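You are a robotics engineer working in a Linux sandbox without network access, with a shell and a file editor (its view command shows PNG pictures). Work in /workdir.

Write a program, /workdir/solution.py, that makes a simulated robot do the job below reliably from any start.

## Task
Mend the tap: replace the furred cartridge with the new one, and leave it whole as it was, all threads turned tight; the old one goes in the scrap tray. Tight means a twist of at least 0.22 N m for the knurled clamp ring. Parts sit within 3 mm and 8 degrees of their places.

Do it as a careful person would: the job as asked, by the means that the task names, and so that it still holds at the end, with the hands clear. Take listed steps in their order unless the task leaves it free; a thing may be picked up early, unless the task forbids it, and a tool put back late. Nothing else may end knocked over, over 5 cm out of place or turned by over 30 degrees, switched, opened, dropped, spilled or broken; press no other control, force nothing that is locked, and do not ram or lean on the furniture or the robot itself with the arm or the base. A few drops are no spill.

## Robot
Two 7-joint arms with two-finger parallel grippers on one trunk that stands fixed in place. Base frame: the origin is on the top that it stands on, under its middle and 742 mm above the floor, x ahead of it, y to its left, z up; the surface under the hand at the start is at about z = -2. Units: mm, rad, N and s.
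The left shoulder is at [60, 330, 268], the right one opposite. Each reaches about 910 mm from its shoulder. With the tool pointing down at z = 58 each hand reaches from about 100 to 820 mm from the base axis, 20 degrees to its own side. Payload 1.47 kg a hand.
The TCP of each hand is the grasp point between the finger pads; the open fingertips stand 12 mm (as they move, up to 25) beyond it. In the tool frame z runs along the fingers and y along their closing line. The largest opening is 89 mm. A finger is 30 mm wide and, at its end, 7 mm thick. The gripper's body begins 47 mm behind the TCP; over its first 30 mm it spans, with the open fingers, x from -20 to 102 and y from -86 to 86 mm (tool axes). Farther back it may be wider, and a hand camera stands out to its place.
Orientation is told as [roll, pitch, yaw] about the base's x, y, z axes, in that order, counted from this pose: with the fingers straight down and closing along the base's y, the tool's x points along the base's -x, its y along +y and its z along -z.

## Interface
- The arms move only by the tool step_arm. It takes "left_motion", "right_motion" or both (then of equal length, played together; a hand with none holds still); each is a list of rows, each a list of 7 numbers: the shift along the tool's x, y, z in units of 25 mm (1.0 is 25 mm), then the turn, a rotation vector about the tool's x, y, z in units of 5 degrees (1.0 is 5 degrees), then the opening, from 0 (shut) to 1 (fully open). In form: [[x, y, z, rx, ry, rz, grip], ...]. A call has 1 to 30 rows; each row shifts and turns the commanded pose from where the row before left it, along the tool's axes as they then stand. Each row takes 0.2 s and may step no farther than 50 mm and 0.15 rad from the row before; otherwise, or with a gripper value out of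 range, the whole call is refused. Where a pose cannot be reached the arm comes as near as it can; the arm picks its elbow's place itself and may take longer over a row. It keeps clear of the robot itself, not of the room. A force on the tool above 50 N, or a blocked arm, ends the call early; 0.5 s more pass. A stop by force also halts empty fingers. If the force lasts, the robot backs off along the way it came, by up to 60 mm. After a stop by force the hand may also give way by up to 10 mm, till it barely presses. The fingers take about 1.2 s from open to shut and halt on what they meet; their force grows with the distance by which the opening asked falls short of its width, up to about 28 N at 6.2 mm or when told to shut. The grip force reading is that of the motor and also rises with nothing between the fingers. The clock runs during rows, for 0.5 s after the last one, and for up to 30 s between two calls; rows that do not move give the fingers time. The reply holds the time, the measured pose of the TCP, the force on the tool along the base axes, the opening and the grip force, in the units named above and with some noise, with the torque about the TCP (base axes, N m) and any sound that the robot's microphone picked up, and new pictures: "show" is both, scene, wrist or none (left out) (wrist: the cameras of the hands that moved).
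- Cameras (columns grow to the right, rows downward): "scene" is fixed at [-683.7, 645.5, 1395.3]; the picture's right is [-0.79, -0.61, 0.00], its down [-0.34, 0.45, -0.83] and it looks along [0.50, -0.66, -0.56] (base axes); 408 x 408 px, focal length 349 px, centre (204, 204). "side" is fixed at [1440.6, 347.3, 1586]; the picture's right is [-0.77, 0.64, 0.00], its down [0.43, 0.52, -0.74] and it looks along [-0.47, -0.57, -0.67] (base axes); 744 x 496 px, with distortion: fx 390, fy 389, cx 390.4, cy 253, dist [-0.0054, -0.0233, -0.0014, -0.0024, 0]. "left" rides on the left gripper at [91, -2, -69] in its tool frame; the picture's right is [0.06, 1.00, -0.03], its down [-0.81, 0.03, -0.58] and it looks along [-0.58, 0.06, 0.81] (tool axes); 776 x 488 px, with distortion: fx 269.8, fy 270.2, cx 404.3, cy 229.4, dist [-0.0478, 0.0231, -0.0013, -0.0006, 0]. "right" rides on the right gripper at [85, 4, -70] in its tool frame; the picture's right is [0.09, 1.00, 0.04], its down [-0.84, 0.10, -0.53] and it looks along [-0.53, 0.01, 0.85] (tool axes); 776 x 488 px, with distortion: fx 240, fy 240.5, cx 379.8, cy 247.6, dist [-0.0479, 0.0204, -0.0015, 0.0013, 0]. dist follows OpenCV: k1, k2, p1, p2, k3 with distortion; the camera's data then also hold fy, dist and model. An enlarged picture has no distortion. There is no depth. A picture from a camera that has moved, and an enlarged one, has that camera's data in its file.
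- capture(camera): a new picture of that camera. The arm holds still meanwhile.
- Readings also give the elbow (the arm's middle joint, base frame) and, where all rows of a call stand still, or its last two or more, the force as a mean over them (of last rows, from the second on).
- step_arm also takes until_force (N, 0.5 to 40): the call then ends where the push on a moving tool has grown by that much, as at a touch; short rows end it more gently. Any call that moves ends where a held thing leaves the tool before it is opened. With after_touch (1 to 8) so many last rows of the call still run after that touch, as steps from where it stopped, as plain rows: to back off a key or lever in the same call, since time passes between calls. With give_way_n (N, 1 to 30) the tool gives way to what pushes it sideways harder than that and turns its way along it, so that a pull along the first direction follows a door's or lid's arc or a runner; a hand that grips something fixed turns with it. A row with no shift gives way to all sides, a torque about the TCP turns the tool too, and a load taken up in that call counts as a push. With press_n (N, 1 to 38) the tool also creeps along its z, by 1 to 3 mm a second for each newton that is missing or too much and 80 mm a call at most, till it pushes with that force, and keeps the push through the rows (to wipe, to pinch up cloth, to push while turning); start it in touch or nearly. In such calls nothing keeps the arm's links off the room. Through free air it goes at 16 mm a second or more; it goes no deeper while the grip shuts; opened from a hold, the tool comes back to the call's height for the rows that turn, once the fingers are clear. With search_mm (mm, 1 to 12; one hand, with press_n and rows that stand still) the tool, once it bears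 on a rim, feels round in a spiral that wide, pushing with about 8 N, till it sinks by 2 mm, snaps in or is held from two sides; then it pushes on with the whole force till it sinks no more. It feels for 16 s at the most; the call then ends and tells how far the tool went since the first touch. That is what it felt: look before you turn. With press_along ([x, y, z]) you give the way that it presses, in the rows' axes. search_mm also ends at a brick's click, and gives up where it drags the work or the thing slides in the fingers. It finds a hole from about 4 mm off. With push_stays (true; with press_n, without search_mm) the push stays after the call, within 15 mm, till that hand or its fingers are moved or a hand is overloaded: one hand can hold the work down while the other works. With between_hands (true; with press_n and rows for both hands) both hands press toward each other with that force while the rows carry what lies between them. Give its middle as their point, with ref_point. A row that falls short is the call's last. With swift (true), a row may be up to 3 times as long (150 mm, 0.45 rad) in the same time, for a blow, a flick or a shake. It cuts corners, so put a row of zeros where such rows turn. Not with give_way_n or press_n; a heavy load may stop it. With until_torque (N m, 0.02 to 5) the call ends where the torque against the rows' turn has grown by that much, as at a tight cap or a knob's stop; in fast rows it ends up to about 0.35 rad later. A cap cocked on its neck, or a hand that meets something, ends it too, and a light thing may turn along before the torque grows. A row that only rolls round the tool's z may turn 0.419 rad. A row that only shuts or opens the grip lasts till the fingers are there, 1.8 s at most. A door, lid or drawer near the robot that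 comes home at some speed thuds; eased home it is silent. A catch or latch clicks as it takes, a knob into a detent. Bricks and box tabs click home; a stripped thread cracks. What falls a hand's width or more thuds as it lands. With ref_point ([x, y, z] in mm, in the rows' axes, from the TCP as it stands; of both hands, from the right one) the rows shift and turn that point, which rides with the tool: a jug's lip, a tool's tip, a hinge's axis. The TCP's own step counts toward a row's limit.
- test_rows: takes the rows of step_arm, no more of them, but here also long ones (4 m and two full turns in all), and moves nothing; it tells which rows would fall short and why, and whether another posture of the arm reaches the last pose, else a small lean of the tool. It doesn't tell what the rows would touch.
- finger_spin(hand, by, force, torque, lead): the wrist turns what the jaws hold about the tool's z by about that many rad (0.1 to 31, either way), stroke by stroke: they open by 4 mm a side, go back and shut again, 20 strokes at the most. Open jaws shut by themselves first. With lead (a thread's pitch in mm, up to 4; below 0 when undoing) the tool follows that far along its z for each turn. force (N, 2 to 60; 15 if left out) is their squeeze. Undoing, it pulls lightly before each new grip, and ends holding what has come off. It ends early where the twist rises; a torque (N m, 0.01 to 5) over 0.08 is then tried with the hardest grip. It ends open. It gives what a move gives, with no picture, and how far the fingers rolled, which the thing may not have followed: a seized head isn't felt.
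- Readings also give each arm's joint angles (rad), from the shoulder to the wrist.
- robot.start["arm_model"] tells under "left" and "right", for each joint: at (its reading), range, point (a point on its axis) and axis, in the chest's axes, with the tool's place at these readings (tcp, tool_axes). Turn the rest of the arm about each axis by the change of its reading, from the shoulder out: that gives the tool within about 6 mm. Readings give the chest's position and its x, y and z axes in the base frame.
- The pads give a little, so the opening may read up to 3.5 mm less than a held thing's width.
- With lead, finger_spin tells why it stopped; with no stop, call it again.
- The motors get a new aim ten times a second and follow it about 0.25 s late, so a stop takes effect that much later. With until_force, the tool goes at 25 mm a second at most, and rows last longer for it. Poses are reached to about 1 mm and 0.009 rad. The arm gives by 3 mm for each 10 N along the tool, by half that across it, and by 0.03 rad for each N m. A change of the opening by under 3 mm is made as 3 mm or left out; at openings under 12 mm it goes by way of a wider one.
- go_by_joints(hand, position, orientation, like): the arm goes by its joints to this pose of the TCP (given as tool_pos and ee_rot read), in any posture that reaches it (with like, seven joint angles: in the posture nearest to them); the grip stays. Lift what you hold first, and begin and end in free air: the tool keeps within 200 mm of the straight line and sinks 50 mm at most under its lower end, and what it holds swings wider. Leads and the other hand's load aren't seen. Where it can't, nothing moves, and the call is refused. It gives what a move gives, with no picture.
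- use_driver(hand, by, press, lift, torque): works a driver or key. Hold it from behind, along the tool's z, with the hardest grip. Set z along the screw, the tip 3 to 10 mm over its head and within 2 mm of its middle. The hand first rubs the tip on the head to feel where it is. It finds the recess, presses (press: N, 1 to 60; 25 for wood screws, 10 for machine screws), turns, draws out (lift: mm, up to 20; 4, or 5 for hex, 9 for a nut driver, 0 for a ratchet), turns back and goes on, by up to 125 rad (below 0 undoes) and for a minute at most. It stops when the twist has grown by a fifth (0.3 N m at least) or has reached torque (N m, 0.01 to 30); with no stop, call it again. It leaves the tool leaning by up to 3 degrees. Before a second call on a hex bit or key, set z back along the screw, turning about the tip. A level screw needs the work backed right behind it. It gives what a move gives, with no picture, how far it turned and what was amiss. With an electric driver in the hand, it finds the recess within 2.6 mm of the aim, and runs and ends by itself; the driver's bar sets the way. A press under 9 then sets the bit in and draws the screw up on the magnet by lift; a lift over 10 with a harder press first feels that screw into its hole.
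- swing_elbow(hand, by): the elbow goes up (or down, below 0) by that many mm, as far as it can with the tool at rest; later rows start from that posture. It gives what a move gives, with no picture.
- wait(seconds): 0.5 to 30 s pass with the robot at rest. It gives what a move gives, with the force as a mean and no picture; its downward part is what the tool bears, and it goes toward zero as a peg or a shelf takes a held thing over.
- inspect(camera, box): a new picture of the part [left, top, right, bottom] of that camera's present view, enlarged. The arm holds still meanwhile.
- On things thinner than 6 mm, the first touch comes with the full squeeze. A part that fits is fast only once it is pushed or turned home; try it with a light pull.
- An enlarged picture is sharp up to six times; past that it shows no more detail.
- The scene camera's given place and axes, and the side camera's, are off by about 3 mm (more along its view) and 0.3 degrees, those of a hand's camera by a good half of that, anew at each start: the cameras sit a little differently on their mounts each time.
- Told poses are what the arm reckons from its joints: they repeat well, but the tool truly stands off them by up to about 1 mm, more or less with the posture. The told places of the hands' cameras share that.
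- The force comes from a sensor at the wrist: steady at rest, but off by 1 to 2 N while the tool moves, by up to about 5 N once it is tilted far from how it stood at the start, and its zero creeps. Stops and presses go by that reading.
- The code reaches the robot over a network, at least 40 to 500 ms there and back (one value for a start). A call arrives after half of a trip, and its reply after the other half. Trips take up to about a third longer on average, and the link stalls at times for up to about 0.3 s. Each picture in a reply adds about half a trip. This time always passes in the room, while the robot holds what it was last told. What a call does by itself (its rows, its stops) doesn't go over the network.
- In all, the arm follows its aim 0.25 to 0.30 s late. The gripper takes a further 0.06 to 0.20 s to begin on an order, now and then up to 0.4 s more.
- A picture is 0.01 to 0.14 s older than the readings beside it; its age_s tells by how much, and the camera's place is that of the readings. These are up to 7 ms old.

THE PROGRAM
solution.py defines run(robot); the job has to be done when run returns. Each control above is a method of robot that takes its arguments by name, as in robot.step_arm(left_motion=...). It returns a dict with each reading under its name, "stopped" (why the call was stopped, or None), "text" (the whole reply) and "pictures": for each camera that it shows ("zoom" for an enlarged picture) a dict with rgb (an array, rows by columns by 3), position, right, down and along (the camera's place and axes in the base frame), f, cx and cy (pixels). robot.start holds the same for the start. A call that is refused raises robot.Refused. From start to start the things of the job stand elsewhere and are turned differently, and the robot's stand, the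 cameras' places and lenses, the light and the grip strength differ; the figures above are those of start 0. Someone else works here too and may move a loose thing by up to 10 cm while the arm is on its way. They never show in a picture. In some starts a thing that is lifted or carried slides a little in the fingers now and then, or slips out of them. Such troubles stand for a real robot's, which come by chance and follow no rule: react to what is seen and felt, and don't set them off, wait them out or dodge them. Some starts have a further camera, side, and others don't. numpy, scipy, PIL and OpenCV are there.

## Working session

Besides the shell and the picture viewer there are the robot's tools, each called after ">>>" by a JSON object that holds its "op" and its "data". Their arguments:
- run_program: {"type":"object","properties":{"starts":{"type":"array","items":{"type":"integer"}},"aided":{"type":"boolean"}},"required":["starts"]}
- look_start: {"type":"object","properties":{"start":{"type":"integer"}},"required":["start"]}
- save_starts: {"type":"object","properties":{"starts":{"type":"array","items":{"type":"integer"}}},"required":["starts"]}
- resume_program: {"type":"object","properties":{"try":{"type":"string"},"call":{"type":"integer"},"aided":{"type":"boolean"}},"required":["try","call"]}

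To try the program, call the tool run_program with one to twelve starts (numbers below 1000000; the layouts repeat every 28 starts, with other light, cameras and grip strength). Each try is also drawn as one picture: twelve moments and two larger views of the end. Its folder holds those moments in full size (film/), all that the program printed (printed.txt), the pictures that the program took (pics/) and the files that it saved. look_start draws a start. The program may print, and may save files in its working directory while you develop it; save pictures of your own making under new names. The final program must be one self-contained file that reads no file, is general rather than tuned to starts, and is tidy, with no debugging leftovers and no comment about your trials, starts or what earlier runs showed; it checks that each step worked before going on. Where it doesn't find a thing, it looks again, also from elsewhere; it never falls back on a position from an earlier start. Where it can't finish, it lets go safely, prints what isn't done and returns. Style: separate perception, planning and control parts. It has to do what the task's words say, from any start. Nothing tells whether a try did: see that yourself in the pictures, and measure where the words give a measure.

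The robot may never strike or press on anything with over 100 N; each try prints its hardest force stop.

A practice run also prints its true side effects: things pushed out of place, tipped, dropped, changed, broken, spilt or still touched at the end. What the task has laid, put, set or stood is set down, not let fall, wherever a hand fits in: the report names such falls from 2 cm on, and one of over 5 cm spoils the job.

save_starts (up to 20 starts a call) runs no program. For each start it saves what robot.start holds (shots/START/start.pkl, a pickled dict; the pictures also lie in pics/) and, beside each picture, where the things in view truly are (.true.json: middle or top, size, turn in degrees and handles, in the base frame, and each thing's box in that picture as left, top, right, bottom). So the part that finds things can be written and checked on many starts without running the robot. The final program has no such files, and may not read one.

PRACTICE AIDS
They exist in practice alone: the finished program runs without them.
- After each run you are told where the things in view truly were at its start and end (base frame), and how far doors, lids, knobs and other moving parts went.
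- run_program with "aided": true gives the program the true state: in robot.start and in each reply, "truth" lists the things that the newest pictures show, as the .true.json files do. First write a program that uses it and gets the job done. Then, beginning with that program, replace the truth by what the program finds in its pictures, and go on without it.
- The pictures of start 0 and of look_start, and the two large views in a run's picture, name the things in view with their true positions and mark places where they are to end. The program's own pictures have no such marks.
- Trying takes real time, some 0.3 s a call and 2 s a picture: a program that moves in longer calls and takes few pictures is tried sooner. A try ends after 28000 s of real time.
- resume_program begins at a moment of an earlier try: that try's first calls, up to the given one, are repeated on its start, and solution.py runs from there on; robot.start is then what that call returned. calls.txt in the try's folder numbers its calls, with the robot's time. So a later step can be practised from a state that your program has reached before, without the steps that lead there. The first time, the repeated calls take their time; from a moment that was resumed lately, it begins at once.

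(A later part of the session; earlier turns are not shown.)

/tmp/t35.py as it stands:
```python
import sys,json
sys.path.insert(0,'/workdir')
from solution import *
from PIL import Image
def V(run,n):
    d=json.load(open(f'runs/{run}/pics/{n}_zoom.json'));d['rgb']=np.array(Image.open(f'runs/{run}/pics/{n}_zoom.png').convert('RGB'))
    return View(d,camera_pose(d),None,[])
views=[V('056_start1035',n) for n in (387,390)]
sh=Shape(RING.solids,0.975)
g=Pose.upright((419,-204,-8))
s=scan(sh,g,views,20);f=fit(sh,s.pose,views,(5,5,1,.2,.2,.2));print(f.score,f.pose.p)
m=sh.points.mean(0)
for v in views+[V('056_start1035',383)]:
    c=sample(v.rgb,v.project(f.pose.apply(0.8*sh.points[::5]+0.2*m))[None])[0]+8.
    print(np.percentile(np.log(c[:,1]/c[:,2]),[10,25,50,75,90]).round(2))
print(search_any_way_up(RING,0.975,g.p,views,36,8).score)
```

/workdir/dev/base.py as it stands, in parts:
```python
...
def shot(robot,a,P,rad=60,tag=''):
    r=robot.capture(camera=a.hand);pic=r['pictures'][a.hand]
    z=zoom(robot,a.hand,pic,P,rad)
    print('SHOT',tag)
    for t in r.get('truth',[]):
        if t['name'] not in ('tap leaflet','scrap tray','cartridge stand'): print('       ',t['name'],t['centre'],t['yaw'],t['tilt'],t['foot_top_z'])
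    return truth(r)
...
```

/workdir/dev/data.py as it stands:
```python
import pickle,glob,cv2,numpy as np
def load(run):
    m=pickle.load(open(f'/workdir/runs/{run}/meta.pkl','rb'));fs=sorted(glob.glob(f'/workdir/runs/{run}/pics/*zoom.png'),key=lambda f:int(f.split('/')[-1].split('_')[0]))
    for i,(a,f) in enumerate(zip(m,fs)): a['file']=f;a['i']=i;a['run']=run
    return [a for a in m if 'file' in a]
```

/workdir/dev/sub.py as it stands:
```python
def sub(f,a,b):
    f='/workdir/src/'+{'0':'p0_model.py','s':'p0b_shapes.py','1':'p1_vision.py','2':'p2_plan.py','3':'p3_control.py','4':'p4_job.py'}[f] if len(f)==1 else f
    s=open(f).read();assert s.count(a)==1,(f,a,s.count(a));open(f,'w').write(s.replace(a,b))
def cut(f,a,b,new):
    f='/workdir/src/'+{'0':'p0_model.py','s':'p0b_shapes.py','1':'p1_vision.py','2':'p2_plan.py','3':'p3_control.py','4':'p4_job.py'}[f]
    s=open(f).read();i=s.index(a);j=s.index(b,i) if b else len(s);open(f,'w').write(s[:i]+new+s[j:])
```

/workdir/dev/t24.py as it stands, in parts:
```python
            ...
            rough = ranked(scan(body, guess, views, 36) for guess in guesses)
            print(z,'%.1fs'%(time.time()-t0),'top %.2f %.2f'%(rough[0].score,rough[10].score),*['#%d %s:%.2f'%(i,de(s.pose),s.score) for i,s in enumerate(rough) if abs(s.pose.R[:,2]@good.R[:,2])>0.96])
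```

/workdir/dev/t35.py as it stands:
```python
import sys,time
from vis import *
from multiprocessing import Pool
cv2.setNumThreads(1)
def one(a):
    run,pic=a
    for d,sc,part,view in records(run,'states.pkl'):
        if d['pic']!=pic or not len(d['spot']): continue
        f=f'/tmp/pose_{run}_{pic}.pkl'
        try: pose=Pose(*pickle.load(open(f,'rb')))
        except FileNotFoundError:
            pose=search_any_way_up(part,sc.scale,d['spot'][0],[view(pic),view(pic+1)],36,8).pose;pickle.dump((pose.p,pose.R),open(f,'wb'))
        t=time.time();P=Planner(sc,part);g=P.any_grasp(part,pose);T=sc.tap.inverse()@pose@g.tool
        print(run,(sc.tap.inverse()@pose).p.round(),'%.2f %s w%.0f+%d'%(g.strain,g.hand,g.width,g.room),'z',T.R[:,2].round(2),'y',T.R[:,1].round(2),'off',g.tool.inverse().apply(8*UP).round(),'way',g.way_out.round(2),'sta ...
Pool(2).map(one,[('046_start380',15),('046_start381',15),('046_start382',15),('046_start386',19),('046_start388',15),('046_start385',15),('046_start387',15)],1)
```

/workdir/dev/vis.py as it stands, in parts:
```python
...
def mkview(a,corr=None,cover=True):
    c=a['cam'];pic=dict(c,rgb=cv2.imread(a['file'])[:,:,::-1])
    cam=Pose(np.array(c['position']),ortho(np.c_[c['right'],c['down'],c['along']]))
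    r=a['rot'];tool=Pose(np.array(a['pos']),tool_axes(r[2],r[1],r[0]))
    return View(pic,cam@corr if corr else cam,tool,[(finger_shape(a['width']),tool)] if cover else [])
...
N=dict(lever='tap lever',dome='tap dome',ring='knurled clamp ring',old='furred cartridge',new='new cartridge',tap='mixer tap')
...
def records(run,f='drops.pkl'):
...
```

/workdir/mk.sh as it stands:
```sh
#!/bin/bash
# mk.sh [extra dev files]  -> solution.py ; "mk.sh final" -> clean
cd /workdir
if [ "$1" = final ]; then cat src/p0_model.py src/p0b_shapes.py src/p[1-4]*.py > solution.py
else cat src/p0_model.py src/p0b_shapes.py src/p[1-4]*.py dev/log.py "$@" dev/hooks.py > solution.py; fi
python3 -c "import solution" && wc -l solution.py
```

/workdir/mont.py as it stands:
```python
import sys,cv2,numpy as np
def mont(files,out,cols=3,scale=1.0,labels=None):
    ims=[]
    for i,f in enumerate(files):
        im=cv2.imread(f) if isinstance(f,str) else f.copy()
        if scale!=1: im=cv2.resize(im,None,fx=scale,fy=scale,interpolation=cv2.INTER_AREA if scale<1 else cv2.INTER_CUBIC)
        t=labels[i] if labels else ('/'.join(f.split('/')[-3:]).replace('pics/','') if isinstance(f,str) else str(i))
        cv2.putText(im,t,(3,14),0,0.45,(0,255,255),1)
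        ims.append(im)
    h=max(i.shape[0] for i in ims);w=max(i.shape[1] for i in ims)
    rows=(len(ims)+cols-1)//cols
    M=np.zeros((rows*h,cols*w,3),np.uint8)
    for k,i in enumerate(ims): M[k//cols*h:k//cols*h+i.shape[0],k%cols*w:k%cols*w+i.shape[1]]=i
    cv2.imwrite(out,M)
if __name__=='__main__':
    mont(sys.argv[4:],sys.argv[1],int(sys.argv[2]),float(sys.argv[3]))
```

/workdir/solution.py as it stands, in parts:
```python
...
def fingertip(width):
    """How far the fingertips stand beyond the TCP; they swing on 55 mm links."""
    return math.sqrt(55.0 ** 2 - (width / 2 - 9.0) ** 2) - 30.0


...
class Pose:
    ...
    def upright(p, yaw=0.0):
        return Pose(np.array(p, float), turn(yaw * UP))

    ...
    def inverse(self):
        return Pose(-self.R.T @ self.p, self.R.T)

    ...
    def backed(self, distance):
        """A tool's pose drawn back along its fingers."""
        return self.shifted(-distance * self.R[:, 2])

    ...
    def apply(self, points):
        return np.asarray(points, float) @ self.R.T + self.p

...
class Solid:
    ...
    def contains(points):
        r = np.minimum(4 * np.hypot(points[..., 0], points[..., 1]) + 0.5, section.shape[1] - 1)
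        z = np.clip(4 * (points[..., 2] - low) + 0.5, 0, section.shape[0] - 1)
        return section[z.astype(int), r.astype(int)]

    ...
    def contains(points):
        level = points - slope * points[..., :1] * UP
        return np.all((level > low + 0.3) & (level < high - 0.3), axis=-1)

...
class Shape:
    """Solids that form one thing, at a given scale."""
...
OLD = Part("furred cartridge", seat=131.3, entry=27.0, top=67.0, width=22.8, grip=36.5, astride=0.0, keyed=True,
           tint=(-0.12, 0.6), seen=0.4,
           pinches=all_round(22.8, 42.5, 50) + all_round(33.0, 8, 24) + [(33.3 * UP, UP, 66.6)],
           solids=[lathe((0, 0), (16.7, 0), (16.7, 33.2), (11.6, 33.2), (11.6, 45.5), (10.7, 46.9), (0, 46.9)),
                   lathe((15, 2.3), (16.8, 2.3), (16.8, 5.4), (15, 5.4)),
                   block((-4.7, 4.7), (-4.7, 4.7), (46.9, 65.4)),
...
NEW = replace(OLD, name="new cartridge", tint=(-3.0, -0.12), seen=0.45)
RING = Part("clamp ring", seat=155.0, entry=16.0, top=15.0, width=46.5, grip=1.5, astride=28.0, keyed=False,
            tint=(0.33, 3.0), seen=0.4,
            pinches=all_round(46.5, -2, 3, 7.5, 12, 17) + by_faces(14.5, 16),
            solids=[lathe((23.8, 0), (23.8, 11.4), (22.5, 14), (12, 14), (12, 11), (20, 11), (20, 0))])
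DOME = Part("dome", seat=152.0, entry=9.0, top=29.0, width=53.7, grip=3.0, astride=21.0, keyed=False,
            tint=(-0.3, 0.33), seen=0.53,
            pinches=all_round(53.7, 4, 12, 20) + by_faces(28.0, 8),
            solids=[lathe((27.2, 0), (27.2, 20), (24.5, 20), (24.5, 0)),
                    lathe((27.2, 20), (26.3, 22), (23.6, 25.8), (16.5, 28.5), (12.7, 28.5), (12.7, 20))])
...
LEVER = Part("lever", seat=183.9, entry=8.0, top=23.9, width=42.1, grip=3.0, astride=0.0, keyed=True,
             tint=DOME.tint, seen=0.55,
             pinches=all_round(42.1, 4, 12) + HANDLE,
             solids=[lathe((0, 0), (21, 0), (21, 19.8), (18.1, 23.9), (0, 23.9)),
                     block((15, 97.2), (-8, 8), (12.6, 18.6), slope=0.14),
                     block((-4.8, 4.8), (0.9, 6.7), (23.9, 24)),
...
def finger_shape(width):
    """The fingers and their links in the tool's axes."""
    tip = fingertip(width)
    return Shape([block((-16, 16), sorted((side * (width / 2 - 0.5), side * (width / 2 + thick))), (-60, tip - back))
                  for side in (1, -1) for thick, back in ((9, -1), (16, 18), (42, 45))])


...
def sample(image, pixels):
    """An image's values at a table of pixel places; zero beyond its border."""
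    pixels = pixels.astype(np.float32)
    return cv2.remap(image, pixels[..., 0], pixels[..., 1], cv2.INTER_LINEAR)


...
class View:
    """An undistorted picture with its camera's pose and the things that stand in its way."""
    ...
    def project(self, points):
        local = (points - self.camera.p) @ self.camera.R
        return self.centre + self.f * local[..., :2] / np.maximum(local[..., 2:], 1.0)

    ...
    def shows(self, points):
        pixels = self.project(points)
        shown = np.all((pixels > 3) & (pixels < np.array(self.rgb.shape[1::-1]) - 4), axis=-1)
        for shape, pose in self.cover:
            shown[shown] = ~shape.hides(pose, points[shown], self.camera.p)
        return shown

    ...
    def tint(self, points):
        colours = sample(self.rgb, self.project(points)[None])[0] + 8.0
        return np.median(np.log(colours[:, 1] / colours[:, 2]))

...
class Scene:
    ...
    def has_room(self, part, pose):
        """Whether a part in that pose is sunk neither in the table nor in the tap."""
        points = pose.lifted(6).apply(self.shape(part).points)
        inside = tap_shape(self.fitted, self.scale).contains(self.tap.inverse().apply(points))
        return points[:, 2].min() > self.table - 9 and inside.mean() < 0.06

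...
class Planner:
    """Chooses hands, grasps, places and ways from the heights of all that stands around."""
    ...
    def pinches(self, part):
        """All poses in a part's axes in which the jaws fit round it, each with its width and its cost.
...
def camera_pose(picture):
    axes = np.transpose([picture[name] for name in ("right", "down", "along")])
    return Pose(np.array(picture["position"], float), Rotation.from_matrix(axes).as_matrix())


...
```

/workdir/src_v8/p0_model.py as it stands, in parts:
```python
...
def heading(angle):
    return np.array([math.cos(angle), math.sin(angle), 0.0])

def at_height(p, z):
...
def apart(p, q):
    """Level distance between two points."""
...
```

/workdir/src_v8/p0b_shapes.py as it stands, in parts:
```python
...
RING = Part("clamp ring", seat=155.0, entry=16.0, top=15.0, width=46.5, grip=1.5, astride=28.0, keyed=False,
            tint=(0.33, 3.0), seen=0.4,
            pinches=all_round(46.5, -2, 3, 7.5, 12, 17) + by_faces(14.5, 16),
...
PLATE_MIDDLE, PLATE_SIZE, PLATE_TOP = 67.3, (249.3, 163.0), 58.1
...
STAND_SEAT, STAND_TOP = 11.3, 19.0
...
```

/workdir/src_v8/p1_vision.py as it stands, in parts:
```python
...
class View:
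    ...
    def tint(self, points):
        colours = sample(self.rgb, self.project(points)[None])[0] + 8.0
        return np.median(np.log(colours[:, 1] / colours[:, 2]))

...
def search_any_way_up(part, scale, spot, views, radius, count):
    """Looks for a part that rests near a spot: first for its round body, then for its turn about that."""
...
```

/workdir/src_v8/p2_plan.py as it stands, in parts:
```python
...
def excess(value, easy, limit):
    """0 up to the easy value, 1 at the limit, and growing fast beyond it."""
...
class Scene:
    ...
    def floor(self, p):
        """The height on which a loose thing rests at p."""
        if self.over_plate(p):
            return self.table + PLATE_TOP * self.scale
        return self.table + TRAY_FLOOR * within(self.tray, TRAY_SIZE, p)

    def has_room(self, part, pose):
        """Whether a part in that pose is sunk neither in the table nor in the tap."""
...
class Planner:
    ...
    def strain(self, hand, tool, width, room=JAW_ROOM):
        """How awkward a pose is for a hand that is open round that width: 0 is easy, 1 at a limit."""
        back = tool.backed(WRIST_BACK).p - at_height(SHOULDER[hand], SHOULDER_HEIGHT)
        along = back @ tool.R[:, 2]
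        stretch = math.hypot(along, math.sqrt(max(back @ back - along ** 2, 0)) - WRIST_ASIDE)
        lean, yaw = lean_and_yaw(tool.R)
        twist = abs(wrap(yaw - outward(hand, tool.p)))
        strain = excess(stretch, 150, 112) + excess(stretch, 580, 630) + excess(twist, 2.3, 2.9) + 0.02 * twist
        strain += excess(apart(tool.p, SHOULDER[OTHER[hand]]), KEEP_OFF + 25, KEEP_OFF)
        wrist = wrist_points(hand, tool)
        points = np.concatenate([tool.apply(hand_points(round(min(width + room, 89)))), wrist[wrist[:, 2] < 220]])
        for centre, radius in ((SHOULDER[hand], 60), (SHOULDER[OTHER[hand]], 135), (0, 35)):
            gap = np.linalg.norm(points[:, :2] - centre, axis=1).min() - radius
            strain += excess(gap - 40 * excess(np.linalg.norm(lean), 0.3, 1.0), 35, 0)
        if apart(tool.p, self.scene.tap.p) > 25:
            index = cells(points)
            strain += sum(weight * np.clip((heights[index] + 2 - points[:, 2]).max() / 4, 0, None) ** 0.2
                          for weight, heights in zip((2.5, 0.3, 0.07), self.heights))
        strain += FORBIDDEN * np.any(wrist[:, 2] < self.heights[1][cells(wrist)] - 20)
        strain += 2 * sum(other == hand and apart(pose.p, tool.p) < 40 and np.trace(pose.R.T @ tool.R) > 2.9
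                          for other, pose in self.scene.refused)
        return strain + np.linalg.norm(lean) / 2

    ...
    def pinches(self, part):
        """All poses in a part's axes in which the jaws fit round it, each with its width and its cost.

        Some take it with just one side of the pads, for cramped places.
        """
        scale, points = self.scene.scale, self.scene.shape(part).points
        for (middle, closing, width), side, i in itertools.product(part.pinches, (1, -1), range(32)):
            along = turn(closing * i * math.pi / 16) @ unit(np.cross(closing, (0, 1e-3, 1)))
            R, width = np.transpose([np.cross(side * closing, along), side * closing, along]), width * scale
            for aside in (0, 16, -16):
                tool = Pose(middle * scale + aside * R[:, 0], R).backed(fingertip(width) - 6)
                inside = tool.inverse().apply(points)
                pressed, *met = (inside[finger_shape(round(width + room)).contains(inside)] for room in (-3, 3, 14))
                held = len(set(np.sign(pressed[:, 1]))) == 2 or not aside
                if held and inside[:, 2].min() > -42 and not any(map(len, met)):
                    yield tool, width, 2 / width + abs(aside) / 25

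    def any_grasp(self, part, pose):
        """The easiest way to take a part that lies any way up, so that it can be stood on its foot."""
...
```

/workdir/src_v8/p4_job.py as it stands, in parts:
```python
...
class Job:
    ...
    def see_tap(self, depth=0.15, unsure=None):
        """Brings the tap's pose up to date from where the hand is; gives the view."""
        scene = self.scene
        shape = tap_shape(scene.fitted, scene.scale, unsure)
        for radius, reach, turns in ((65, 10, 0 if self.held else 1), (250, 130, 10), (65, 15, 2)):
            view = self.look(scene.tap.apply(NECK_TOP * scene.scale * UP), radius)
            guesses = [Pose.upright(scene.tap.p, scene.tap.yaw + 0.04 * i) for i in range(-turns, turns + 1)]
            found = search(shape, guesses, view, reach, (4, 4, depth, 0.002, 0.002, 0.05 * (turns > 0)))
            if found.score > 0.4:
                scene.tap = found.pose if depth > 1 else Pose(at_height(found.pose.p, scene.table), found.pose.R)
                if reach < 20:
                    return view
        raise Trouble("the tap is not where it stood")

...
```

```bash
cd /workdir && cat pics.py && cat > /tmp/tint.py <<'E'
import sys,json,glob,pickle
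sys.path.insert(0,'/workdir')
from solution import *
from PIL import Image
NM={'tap lever':LEVER,'tap dome':DOME,'knurled clamp ring':RING,'furred cartridge':OLD,'new cartridge':NEW}
out=[]
for run in sorted(glob.glob('runs/0[2-5]*')):
    try: meta=pickle.load(open(run+'/meta.pkl','rb'));cal=pickle.load(open(run+'/cal.pkl','rb'))
    except Exception: continue
    files=sorted(glob.glob(run+'/pics/*_zoom.png'),key=lambda f:int(f.split('/')[-1].split('_')[0]))
    if len(files)!=len(meta): continue
    s=cal['s']
    for f,m in zip(files,meta):
        if not m['tag'].startswith(('see_loose','see_fallen')): continue
        v=None
        for nm,part in NM.items():
            t=m['truth'].get(nm)
            if not t or t['tilt']>3 or t['centre'][2]>60 or not m['tag'].endswith(part.name): continue
            d=dict(m['cam']);d['rgb']=np.array(Image.open(f).convert('RGB'));v=View(d,camera_pose(d),None,[])
            c={LEVER:(39.3,0,16.95),DOME:(0,0,14.5),RING:(0,0,7.5)}.get(part,(0,-1.35,33.65))
            pose=Pose.upright(t['centre'],math.radians(t['yaw']))@Pose.upright(-np.array(c)*s)
            body=Shape(part.solids[:1] if part.keyed else part.solids,s);mid=body.points.mean(0)
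            P=pose.apply(0.8*body.points[::5]+0.2*mid)
            if v.shows(P).all(): out.append((part.name,f,sample(v.rgb,v.project(P)[None])[0]))
pickle.dump(out,open('/tmp/tint.pkl','wb'));print(len(out))
E
time python3 /tmp/tint.py; cat > /tmp/tint2.py <<'E'
import pickle,sys,numpy as np
sys.path.insert(0,'/workdir')
from solution import *
D=pickle.load(open('/tmp/tint.pkl','rb'))
PS=(LEVER,DOME,RING,OLD,NEW)
for p in PS:
    C=[c+8. for n,f,c in D if n==p.name];T=[np.log(c[:,1]/c[:,2]) for c in C]
    print(p.name,len(C),p.tint,'median',np.percentile([np.median(t) for t in T],[0,1,5,50,95,99,100]).round(2))
    for q in PS[1:]:
        print('    share in range of',q.name,np.percentile([np.mean((t>q.tint[0])&(t<q.tint[1])) for t in T],[0,1,5,50,95,99,100]).round(2))
E
python3 /tmp/tint2.py
```

```text
import sys;sys.path.insert(0,'/workdir/dev')
from data import load
from mont import mont
fs=[];lab=[]
for a in sys.argv[3:]:
    r,ns=a.split(':');r=r.replace('_','_start');m=load(r)
    for n in ns.split(','): fs.append(m[int(n)]['file']);lab.append(r+' '+n)
mont(fs,'/workdir/m.png',int(sys.argv[1]),float(sys.argv[2]),lab)
1174
lever 246 (-0.3, 0.33) median [-0.13 -0.13 -0.11 -0.02  0.05  0.11  0.11]
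    share in range of dome [0.85 0.89 0.99 1.   1.   1.   1.  ]
    share in range of clamp ring [0.   0.   0.   0.   0.   0.1  0.13]
    share in range of furred cartridge [0.23 0.31 0.95 1.   1.   1.   1.  ]
    share in range of new cartridge [0.   0.   0.   0.   0.05 0.69 0.77]
dome 287 (-0.3, 0.33) median [-0.12 -0.11 -0.08  0.    0.08  0.13  0.14]
    share in range of dome [0.93 0.99 1.   1.   1.   1.   1.  ]
    share in range of clamp ring [0.   0.   0.   0.   0.   0.01 0.07]
    share in range of furred cartridge [0.48 0.66 0.79 1.   1.   1.   1.  ]
    share in range of new cartridge [0.   0.   0.   0.   0.21 0.34 0.52]
clamp ring 277 (0.33, 3.0) median [0.3  0.41 0.49 0.66 0.86 0.94 0.96]
    share in range of dome [0.07 0.09 0.12 0.16 0.18 0.24 0.54]
    share in range of clamp ring [0.46 0.76 0.82 0.84 0.88 0.91 0.93]
    share in range of furred cartridge [0.12 0.14 0.16 0.2  1.   1.   1.  ]
    share in range of new cartridge [0.   0.   0.   0.   0.   0.   0.01]
furred cartridge 210 (-0.12, 0.6) median [0.07 0.09 0.12 0.21 0.34 0.36 0.4 ]
    share in range of dome [0.25 0.35 0.44 0.98 1.   1.   1.  ]
    share in range of clamp ring [0.   0.   0.   0.02 0.56 0.65 0.75]
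    share in range of furred cartridge [0.98 0.99 1.   1.   1.   1.   1.  ]
    share in range of new cartridge [0. 0. 0. 0. 0. 0. 0.]
new cartridge 154 (-3.0, -0.12) median [-0.76 -0.76 -0.68 -0.45 -0.33 -0.27 -0.25]
    share in range of dome [0.13 0.13 0.16 0.24 0.42 0.59 0.68]
    share in range of clamp ring [0. 0. 0. 0. 0. 0. 0.]
    share in range of furred cartridge [0.09 0.12 0.13 0.2  0.24 0.26 0.28]
    share in range of new cartridge [0.72 0.74 0.76 0.8  0.87 0.88 0.91]
real	0m24.566s
user	0m18.377s
sys	0m0.818s
```

```bash
cd /workdir && cat >> /tmp/t35.py <<'E'
import pickle
D=pickle.load(open('/tmp/tint.pkl','rb'))
X=[sample(v.rgb,v.project(f.pose.apply(0.8*sh.points[::5]+0.2*m))[None])[0] for v in views]
print(np.median(X[0],0),np.median(X[1],0))
def a(c):
    c=c+8.;return np.median(np.log(c[:,1]/c[:,2]))
def mean(c):
    c=c+8.;return np.mean(np.log(c[:,1]/c[:,2]))
def dark(c):
    c=c+8.;c=c[np.argsort(c.sum(1))[:len(c)//2]];return np.median(np.log(c[:,1]/c[:,2]))
def noglare(c):
    c=c+8.;return np.average(np.log(c[:,1]/c[:,2]),weights=np.clip(250-c.max(1),1,30))
for fn in (a,mean,dark,noglare):
    print(fn.__name__,[round(float(fn(x)),2) for x in X])
    for p in (LEVER,DOME,RING,OLD,NEW):
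        print('   ',p.name,np.percentile([fn(c) for n,_,c in D if n==p.name],[0,1,50,99,100]).round(2))
E
python3 /tmp/t35.py | tail -26; cat > /tmp/pd.py <<'E'
import sys,collections
sys.path.insert(0,'/workdir')
from solution import *
class S: 
    scale=1.03
    def shape(s,p): return Shape(p.solids,s.scale)
pl=Planner.__new__(Planner);pl.scene=S()
for part in (NEW,RING,DOME,LEVER):
    pts=pl.scene.shape(part).points;d=collections.defaultdict(list)
    for tool,w,c in pl.pinches(part):
        ins=tool.inverse().apply(pts);pr=ins[finger_shape(round(w-3)).contains(ins)]
        depth=fingertip(w)-pr[:,2].min(initial=fingertip(w))
        mid=tool.backed(6-fingertip(w)).p
        if c<0.3: d[(round(w),round(mid[2]/1.03),'top' if tool.R[2,2]<-0.9 else 'below' if tool.R[2,2]>0.9 else 'side' if abs(tool.R[2,2])<0.3 else 'slant')].append(depth)
    print(part.name,{k:(round(min(v)),round(max(v))) for k,v in sorted(d.items())})
E
python3 /tmp/pd.py
```

```text
0.0
[255.  211.5 122.5] [251. 220. 206.]
a [0.47, 0.06]
    lever [-0.13 -0.13 -0.02  0.11  0.11]
    dome [-0.12 -0.11  0.    0.13  0.14]
    clamp ring [0.3  0.41 0.66 0.94 0.96]
    furred cartridge [0.07 0.09 0.21 0.36 0.4 ]
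    new cartridge [-0.76 -0.76 -0.45 -0.27 -0.25]
mean [0.44, 0.25]
    lever [-0.11 -0.11  0.01  0.14  0.15]
    dome [-0.1  -0.1   0.01  0.13  0.15]
    clamp ring [0.31 0.37 0.58 0.83 0.84]
    furred cartridge [0.08 0.1  0.21 0.37 0.39]
    new cartridge [-0.64 -0.62 -0.37 -0.24 -0.23]
dark [0.54, 0.26]
    lever [-0.13 -0.12  0.02  0.21  0.26]
    dome [-0.12 -0.1   0.02  0.17  0.2 ]
    clamp ring [0.39 0.44 0.67 0.94 0.97]
    furred cartridge [0.09 0.11 0.24 0.39 0.43]
    new cartridge [-0.77 -0.76 -0.49 -0.32 -0.31]
noglare [0.31, 0.66]
    lever [-0.11 -0.1   0.02  0.21  0.24]
    dome [-0.11 -0.11  0.01  0.13  0.16]
    clamp ring [0.21 0.3  0.57 0.83 0.84]
    furred cartridge [0.08 0.1  0.21 0.38 0.4 ]
    new cartridge [-0.71 -0.71 -0.43 -0.29 -0.26]
new cartridge {(23, 42, 'top'): (11, 11), (23, 43, 'top'): (11, 11), (23, 50, 'side'): (11, 12), (23, 50, 'slant'): (6, 10), (23, 50, 'top'): (3, 5), (34, 8, 'below'): (14, 16), (34, 8, 'side'): (13, 22), (34, 8, 'slant'): (15, 35), (34, 8, 'top'): (32, 35), (34, 24, 'below'): (31, 32), (34, 24, 'side'): (13, 21), (34, 24, 'slant'): (16, 30), (34, 24, 'top'): (15, 20), (69, 33, 'side'): (23, 23)}
clamp ring {(15, 7, 'side'): (14, 47), (48, -2, 'below'): (4, 8), (48, -2, 'side'): (15, 18), (48, -2, 'slant'): (9, 23), (48, -2, 'top'): (22, 24), (48, 3, 'below'): (9, 12), (48, 3, 'side'): (15, 17), (48, 3, 'slant'): (14, 19), (48, 3, 'top'): (17, 19), (48, 7, 'side'): (16, 17), (48, 7, 'slant'): (15, 16), (48, 7, 'top'): (14, 14), (48, 8, 'below'): (14, 17), (48, 8, 'side'): (15, 17), (48, 8, 'slant'): (15, 18), (48, 8, 'top'): (13, 14), (48, 12, 'below'): (18, 21), (48, 12, 'side'): (15, 18), (48, 12, 'slant'): (11, 21), (48, 12, 'top'): (8, 10), (48, 17, 'below'): (24, 26), (48, 17, 'side'): (14, 19), (48, 17,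 'slant'): (7, 26), (48, 17, 'top'): (3, 5)}
dome {(29, 14, 'side'): (26, 42), (55, 4, 'below'): (10, 14), (55, 4, 'side'): (17, 20), (55, 4, 'slant'): (15, 26), (55, 4, 'top'): (25, 26), (55, 12, 'below'): (18, 22), (55, 12, 'side'): (17, 19), (55, 12, 'slant'): (19, 22), (55, 12, 'top'): (16, 18), (55, 20, 'below'): (27, 29), (55, 20, 'side'): (17, 20), (55, 20, 'slant'): (12, 29), (55, 20, 'top'): (8, 11)}
lever {(9, 23, 'side'): (14, 56), (9, 27, 'side'): (14, 25), (18, 23, 'below'): (10, 18), (18, 23, 'side'): (53, 55), (18, 23, 'slant'): (16, 54), (18, 23, 'top'): (10, 17), (18, 27, 'below'): (10, 14), (18, 27, 'side'): (23, 24), (18, 27, 'slant'): (16, 24), (18, 27, 'top'): (10, 17), (19, 23, 'below'): (7, 11), (19, 23, 'slant'): (10, 42), (19, 23, 'top'): (7, 11), (19, 27, 'below'): (7, 11), (19, 27, 'side'): (24, 24), (19, 27, 'slant'): (9, 23), (19, 27, 'top'): (7, 10), (43, 4, 'below'): (10, 13), (43, 4, 'side'): (14, 17), (43, 4, 'slant'): (14, 24), (43, 4, 'top'): (24, 25), (43, 12, 'below'): (18, 21), (43, 12, 'side'): (14, 17), (43, 12, 'slant'): (17, 21), (43, 12, 'top'): (16, 17)}
```

```bash
cd /workdir && python3 - <<'E'
import sys;sys.path.insert(0,'dev')
from sub import *
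sub('1',"return np.median(np.log(colours[:, 1] / colours[:, 2]))","return np.log(colours[:, 1] / colours[:, 2]).mean()")
sub('s',"tint=(0.33, 3.0)","tint=(0.2, 3.0)")
sub('2','''            return self.table + PLATE_TOP * self.scale
''','''            return self.table + PLATE_TOP * self.scale
        if apart(p, self.stand) < 25:
            return self.table + STAND_SEAT * self.scale
''')
sub('2','''        Some take it with just one side of the pads, for cramped places.
''','''        Those that take it with just the tips or one side of the pads cost more; they are for cramped places.
''')
sub('2','''                    yield tool, width, 2 / width + abs(aside) / 25
''','''                    overlap = np.max(fingertip(width) - pressed[:, 2], initial=0)
                    yield tool, width, 2 / width + abs(aside) / 25 + excess(overlap, 10, 0)
''')
sub('2','''        strain += 2 * sum(other == hand and apart(pose.p, tool.p) < 40 and np.trace(pose.R.T @ tool.R) > 2.9
                          for other, pose in self.scene.refused)
''','''        for other, pose in self.scene.refused:
            if other == hand and apart(pose.p, tool.p) < 40:
                strain += 2 * (np.trace(pose.R.T @ tool.R) > 2.9) + 0.1 * (abs(pose.p[2] - tool.p[2]) < 4)
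''')
sub('4','''        for radius, reach, turns in ((65, 10, 0 if self.held else 1), (250, 130, 10), (65, 15, 2)):
''','''        for radius, reach, turns, enough in ((65, 10, int(not self.held), 0.4), (250, 130, 10, 0.3), (65, 15, 2, 0.3)):
''')
sub('4','''            if found.score > 0.4:
                scene.tap = found.pose if depth''','''            if found.score > enough:
                scene.tap = found.pose if depth''')
E
./mk.sh final; cat dev/data.py; grep -l states.pkl dev/t*.py; cat dev/t36.py | head -40
```

```text
2000 solution.py
import pickle,glob,cv2,numpy as np
def load(run):
    m=pickle.load(open(f'/workdir/runs/{run}/meta.pkl','rb'));fs=sorted(glob.glob(f'/workdir/runs/{run}/pics/*zoom.png'),key=lambda f:int(f.split('/')[-1].split('_')[0]))
    for i,(a,f) in enumerate(zip(m,fs)): a['file']=f;a['i']=i;a['run']=run
    return [a for a in m if 'file' in a]
dev/t12.py
dev/t16.py
dev/t19.py
dev/t20.py
dev/t21.py
dev/t22.py
dev/t23.py
dev/t24.py
dev/t31.py
dev/t32.py
dev/t33.py
dev/t34.py
dev/t35.py
from vis import *
import re,time
import scipy.optimize as so
def data(run):
    m=load(run);L=open(f'/workdir/runs/{run}/log.txt').read()
    sec=L[L.index('> measure_tap'):L.index('# corr')]
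    pics=[int(x) for x in re.findall(r'PIC (\d+)',sec)][-6:]
    s=float(re.findall(r'see_tap .* s ([\d.]+)',sec)[-1])
    rows=[l for l in sec.split('\n') if re.match(r'\d+ [\d.]+ [lr] ',l)]
    z=eval(re.search(r'\[.*?\]',rows[-2])[0])[2]-fingertip(0)
    shape=tap_shape([OLD,RING,DOME,LEVER],s);views=[mkview(m[i]) for i in pics]
    g=next(p for a in m if (p:=truepose(a,'tap',s)))
    poses=[search(shape,[g],v,10,(4,4,4,.002,.002,.05)).pose for v in views]
    return shape,views,poses,(LEVER.seat+LEVER.top)*s,z
if __name__=='__main__':
    d=data('051_start386');ls=so.least_squares
    class O:
        pass
    optimize=O
    import vis;vis.optimize=O
    for mode in ('soft','lin','both'):
        def f(fun,x,**k):
            if mode=='both': x=ls(fun,x).x
            r=ls(fun,x,loss='linear' if mode=='lin' else 'soft_l1');info.append((r.nfev,r.status,round(r.cost,1)));return r
        O.least_squares=staticmethod(f)
        for dz in np.arange(-0.5,0.6,0.1) if mode=='soft' else (-.5,0,.5,3):
            info=[];c,t=calibrate(*d[:4],d[4]+dz)
            print(mode,round(dz,1),info,c.p.round(2),(Rotation.from_matrix(c.R).as_rotvec()*1e3).round(1),round(t.scale,3))
```

```bash
cd /workdir && cat dev/vis.py; cat dev/t31.py; cat dev/t32.py | head -30
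```

```text
import sys,pickle,glob,cv2,numpy as np,math,json
sys.path[:0]=['/workdir','/workdir/dev']
from data import load
from mont import mont
for f in sorted(glob.glob('/workdir/src/p[012]*.py')): exec(compile(open(f).read(),f,'exec'))
def ortho(R):
    u,_,v=np.linalg.svd(R);return u@v
def mkview(a,corr=None,cover=True):
    c=a['cam'];pic=dict(c,rgb=cv2.imread(a['file'])[:,:,::-1])
    cam=Pose(np.array(c['position']),ortho(np.c_[c['right'],c['down'],c['along']]))
    r=a['rot'];tool=Pose(np.array(a['pos']),tool_axes(r[2],r[1],r[0]))
    return View(pic,cam@corr if corr else cam,tool,[(finger_shape(a['width']),tool)] if cover else [])
def draw(view,items,k=1,box=None):
    im=cv2.resize(view.rgb[:,:,::-1].copy(),None,fx=k,fy=k,interpolation=cv2.INTER_CUBIC)
    for (shape,pose),col in zip(items,[(0,255,0),(255,0,255),(0,0,255),(255,255,0)]*9):
        for p in view.contour(shape,pose)[1]:
            q=np.rint((p+.5)*k-.5).astype(int);im[q[1]:q[1]+2,q[0]:q[0]+2]=col
    return im
N=dict(lever='tap lever',dome='tap dome',ring='knurled clamp ring',old='furred cartridge',new='new cartridge',tap='mixer tap')
def truepose(a,n,s):
    t=a['truth'].get(N[n])
    if t is None: return None
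    y=math.radians(t['yaw']);c=np.array(t['centre'],float);c[2]=t['foot_top_z'][0]
    if n=='lever': c-=39.3*s*heading(y)
    if n=='tap': c-=67.1*s*heading(y)
    if n in('old','new'): c+=1.35*s*heading(y+math.pi/2)
    return Pose.upright(c,y)
def runscale(m):
    t=[a['truth']['mixer tap'] for a in m if 'mixer tap' in a['truth']][0]
    return t['size'][0]/250,t['foot_top_z'][0]
PARTS={p.name:p for p in(OLD,NEW,RING,DOME,LEVER)}
def records(run,f='drops.pkl'):
    import os
    if not os.path.exists(f'/workdir/runs/{run}/{f}'): return
    m=load(run);cal=pickle.load(open(f'/workdir/runs/{run}/cal.pkl','rb'));fh=open(f'/workdir/runs/{run}/{f}','rb')
    while True:
        try: d=pickle.load(fh)
        except EOFError: return
        sc=Scene(cal['top'],Pose(*d['tap']),d['scale'],Pose(*d['tray']),d['stand'],[PARTS[n] for n in d['fitted']],{PARTS[n]:Pose(*q) for n,q in d['loose'].items()})
        part=PARTS[d['part']]
        def view(i,sc=sc,part=part):
            v=mkview(m[i],Pose(cal['p'],cal['R']) if m[i]['hand']==cal['hand'] else None);v.cover+=sc.bodies(part);v.meta=m[i];return v
        yield d,sc,part,view
import sys,time,importlib.util
from vis import *
spec=importlib.util.spec_from_file_location('old','/workdir/dev/final_043.py');O=importlib.util.module_from_spec(spec);sys.modules['old']=O;spec.loader.exec_module(O)
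rng=np.random.default_rng(int(sys.argv[1]))
runs=['042_start343','041_start329','042_start345','042_start352','041_start327','041_start332']
def rest(part):
    k=rng.random()
    if part in(OLD,NEW): R=turn((0,math.pi/2,0))@turn(rng.uniform(-3.9,0.8)*UP) if k<0.85 else np.eye(3)
    elif part is LEVER: R=np.eye(3) if k<.4 else turn((math.pi,0,0))@turn((0,0.09,0)) if k<.7 else turn((0,0.13,0))@turn((math.pi/2*rng.choice((1,-1)),0,0))
    else: R=np.eye(3) if k<.45 else turn((math.pi,0,0)) if k<.9 else turn((0,math.pi/2,0))
    return turn(rng.uniform(0,6.3)*UP)@R
for part in (OLD,RING,DOME,LEVER):
    res=[]
    while len(res)<int(sys.argv[2]):
        d,sc,_,_=next(records(rng.choice(runs),'states.pkl'));sc.loose={};sc.fitted=[OLD,RING,DOME,LEVER][:[OLD,RING,DOME,LEVER].index(part)];s=sc.scale
        R=rest(part);pts=sc.shape(part).points@R.T;c=np.array([rng.uniform(-45,150),rng.uniform(-70,70),0])*s
        loc=Pose(at_height(c-pts.mean(0),PLATE_TOP*s-pts[:,2].min()),R)
        if tap_shape([],s).contains(loc.lifted(.5).apply(sc.shape(part).points)).any() or np.hypot(*c[:2])<30: continue
        pose=sc.tap@loc;t=time.time()
        g=Planner(sc,part).any_grasp(part,pose);t=time.time()-t
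        op={p.name:p for p in(O.OLD,O.RING,O.DOME,O.LEVER)}
        osc=O.Scene(sc.top,O.Pose(sc.tap.p,sc.tap.R),s,O.Pose(sc.tray.p,sc.tray.R),sc.stand,[op[p.name] for p in sc.fitted],{})
        P=O.Planner(osc);og=P.any_grasp(op[part.name],O.Pose(pose.p,pose.R))
        os_=P.strain(og.hand,O.Pose(pose.p,pose.R)@og.tool,og.width,og.room)+min(40*Shape(SPOUT,s).bars(sc.tap,pose.apply(sc.shape(part).points[::12]),UP),2)
        P=Planner(sc,part);ns=min(c+P.strain(g.hand,b,g.width,g.room) for c,b,w in P.ways_out(pose@g.tool,g.width+g.room,pose.apply(sc.shape(part).points[::12])))
        res.append((os_,ns))
        if os_>1.9 or ns>1.9 or g.way_out[2]<.5: print(part.name[:5],(c[:2]/s).round(),'ax',R[:,2].round(1),'old %.1f new %.1f (%.1f) w%.0f+%d lean %.0f up %.2f t%.0f'%(os_,ns,g.strain,g.width,g.room,180-math.degrees((pose@g.tool).tilt),g.way_out[2],t),flush=True)
    print('==',part.name,(np.array(res)>1.9).mean(0))
from vis import *
for run,pic in (('044_start364',38),('044_start368',125),('044_start369',60),('044_start367',50),('044_start370',14),('044_start371',21)):
    for d,sc,part,view in records(run,'states.pkl'):
        if not d['spot'] and (d['pic']==pic or run[-3:] in('370','371') and part in (LEVER,DOME)):
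            v=view(d['pic']);t=v.meta['truth'].get({OLD:N['old'],LEVER:N['lever'],DOME:N['dome']}[part])
            if not t: continue
            c=np.array(t['centre']);P=Planner(sc,part)
            spots=[s for s in P.resting_spots(sc.loose[part].p) if abs(s[:2]-c[:2]).max()<55]
            print(run,part.name,c,t['tilt'],'table',sc.table.round(),'border',P.border[cells(c)].round(),'last',sc.loose[part].p.round())
            for s in spots:
                f=search_any_way_up(part,sc.scale,s,[v],45,2);print('   ',s.round(),'%.2f'%f.score,(f.pose.apply(part.top/2*UP)-c).round(),round(math.degrees(f.pose.tilt)))
```

```bash
cd /workdir/dev && cat > t38.py <<'E'
from vis import *
import vis
k=int(sys.argv[1]);new_tint=View.tint
def old_tint(self,points):
    c=sample(self.rgb,self.project(points)[None])[0]+8.;return np.median(np.log(c[:,1]/c[:,2]))
NM={LEVER:N['lever'],DOME:N['dome'],RING:N['ring'],OLD:N['old'],NEW:N['new']};OR=replace(RING,tint=(.33,3))
for run in sorted(f.split('/')[-2] for f in glob.glob('/workdir/runs/0[45]*/states.pkl'))[k::2]:
    n=0
    try:
      for d,sc,part,view in records(run,'states.pkl'):
        if not d['spot'] or len(d['spot'])>2 or n>5: continue
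        try: views=[view(d['pic']),view(d['pic']+1)]
        except Exception: continue
        if not all(v.meta['tag'].startswith('see_fallen') for v in views): continue
        spot=d['spot'][0];stand=apart(spot,sc.stand)<50;n+=1
        for p in {part,RING} if stand else {part}:
            t=views[0].meta['truth'].get(NM[p]) or views[1].meta['truth'].get(NM[p])
            View.tint=new_tint;a=search_any_way_up(p,sc.scale,spot,views,36,8)
            View.tint=old_tint;b=search_any_way_up(OR if p is RING else p,sc.scale,spot,views,36,8)
            here=bool(t) and apart(t['centre'],spot)<(80 if p is LEVER else 45)
            print(run,d['pic'],p.name.replace(' ','_'),'here' if here else 'stand' if stand else 'none','%.2f %.2f'%(b.score,a.score),p.seen,flush=True)
    except Exception as e: print('#',run,e)
E
(timeout 560 python3 t38.py 0 > /tmp/r0.txt 2>&1 & timeout 560 python3 t38.py 1 > /tmp/r1.txt 2>&1; wait); cat /tmp/r0.txt /tmp/r1.txt | python3 -c "
import sys,collections,numpy as np
d=collections.defaultdict(list)
for l in sys.stdin:
    w=l.split()
    if len(w)!=7: print(l.strip()[:100]);continue
    o,n,s=map(float,w[4:]);d[w[2],w[3]].append((o,n,s))
    if (o>s)!=(n>s): print(l.strip())
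for k,v in sorted(d.items()):
    v=np.array(v);print(k,len(v),'pass old/new',(v[:,:2]>v[:,2:]).sum(0),'max',v[:,:2].max(0))
"; cd ..; python3 /tmp/t35.py | sed -n 5p
```

```text
('clamp_ring', 'here') 20 pass old/new [20 20] max [0.8 0.8]
('clamp_ring', 'none') 2 pass old/new [2 2] max [0.57 0.57]
('clamp_ring', 'stand') 3 pass old/new [0 0] max [0.   0.31]
('dome', 'here') 23 pass old/new [18 18] max [0.84 0.84]
('dome', 'none') 20 pass old/new [0 0] max [0.39 0.39]
('furred_cartridge', 'here') 21 pass old/new [21 21] max [0.72 0.72]
('furred_cartridge', 'none') 13 pass old/new [0 0] max [0.25 0.25]
('lever', 'here') 43 pass old/new [36 36] max [0.84 0.84]
('lever', 'none') 20 pass old/new [0 0] max [0.35 0.37]
('lever', 'stand') 2 pass old/new [0 0] max [0.23 0.23]
('new_cartridge', 'here') 5 pass old/new [5 5] max [0.69 0.69]
('new_cartridge', 'none') 2 pass old/new [0 0] max [0. 0.]
0.7549279588097683
```

```bash
cd /workdir/dev && cat > t39.py <<'E'
from vis import *
k=int(sys.argv[1]);out=[];ANY=replace(RING,tint=(-3,3))
for run in sorted(f.split('/')[-2] for f in glob.glob('/workdir/runs/0[2345]*/cal.pkl'))[k::2]:
    m=load(run);cal=pickle.load(open(f'/workdir/runs/{run}/cal.pkl','rb'));vs=[]
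    for a in m:
        t=a['truth'].get('cartridge stand');n=a['truth'].get(N['new'])
        if t and a['tag'].startswith(('see_loose','see_fallen')) and (not n or apart(n['centre'],t['centre'])>80):
            v=mkview(a);c=np.array(t['centre'],float)
            r=a['truth'].get(N['ring'])
            if v.shows(np.array([c+35*heading(i) for i in range(6)])).all() and not(r and apart(r['centre'],c)<90): vs.append((v,c))
    if vs:
        views=[v for v,_ in vs[-2:]];spot=at_height(vs[-1][1],cal['z'])
        out.append((round(search_any_way_up(RING,cal['s'],spot,views,36,8).score,2),len(views),run))
print([(float(a),b,c) for a,b,c in sorted(out)[::-1][:8]],len(out))
E
(timeout 500 python3 t39.py 0 & timeout 500 python3 t39.py 1; wait); cat > t40.py <<'E'
from vis import *
d,sc,_,_=next(records('058_start1043','states.pkl'))
sc.loose[NEW]=Pose.upright((216,200,sc.table+12),math.radians(93));print('stand',sc.stand)
for i in range(6):
    g=Planner(sc,NEW).any_grasp(NEW,sc.loose[NEW]);print(g.hand,'%.2f'%g.strain,round(g.width),g.tool.backed(-fingertip(g.width)).p.round(),g.room)
    sc.refused.append((g.hand,sc.loose[NEW]@g.tool))
import re
e=[]
for run in sorted(f.split('/')[-2] for f in glob.glob('/workdir/runs/0[345]*/states.pkl')):
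    d=pickle.load(open(f'/workdir/runs/{run}/states.pkl','rb'));t=next(a['truth'][N['new']] for a in load(run) if N['new'] in a['truth'])
    e.append(apart(t['centre'],d['stand']))
print(len(e),np.percentile(e,[50,90,100]).round())
E
python3 t40.py
```

```text
[] 0
[(0.4, 2, '026_start15'), (0.29, 2, '025_start2'), (0.26, 2, '027_start13'), (0.0, 2, '025_start12')] 4
stand [215. 199.  40.]
left 0.43 35 [ 1.  1. 20.] 22.0
left 0.46 24 [ 0.  1. 39.] 22.0
left 0.56 24 [ 1.  0. 39.] 22.0
left 0.62 35 [ 0.  1. 20.] 22.0
left 0.67 24 [ 1. -0. 39.] 22.0
left 0.73 35 [-0.  1. 20.] 22.0
62 [  6.   8. 126.]
```

```bash
cd /workdir && python3 - <<'E'
import sys;sys.path.insert(0,'dev')
from sub import *
sub('2','''        """Whether a part in that pose is sunk neither in the table nor in the tap."""
''','''        """Whether a part in that pose is clear of the stand's collar, and sunk neither in the table nor in the tap."""
        if part is not NEW and apart(pose.p, self.stand) < 15:
            return False
''')
E
./mk.sh final && awk 'length>120' solution.py && ./mk.sh
```

```text
2002 solution.py
2091 solution.py
```

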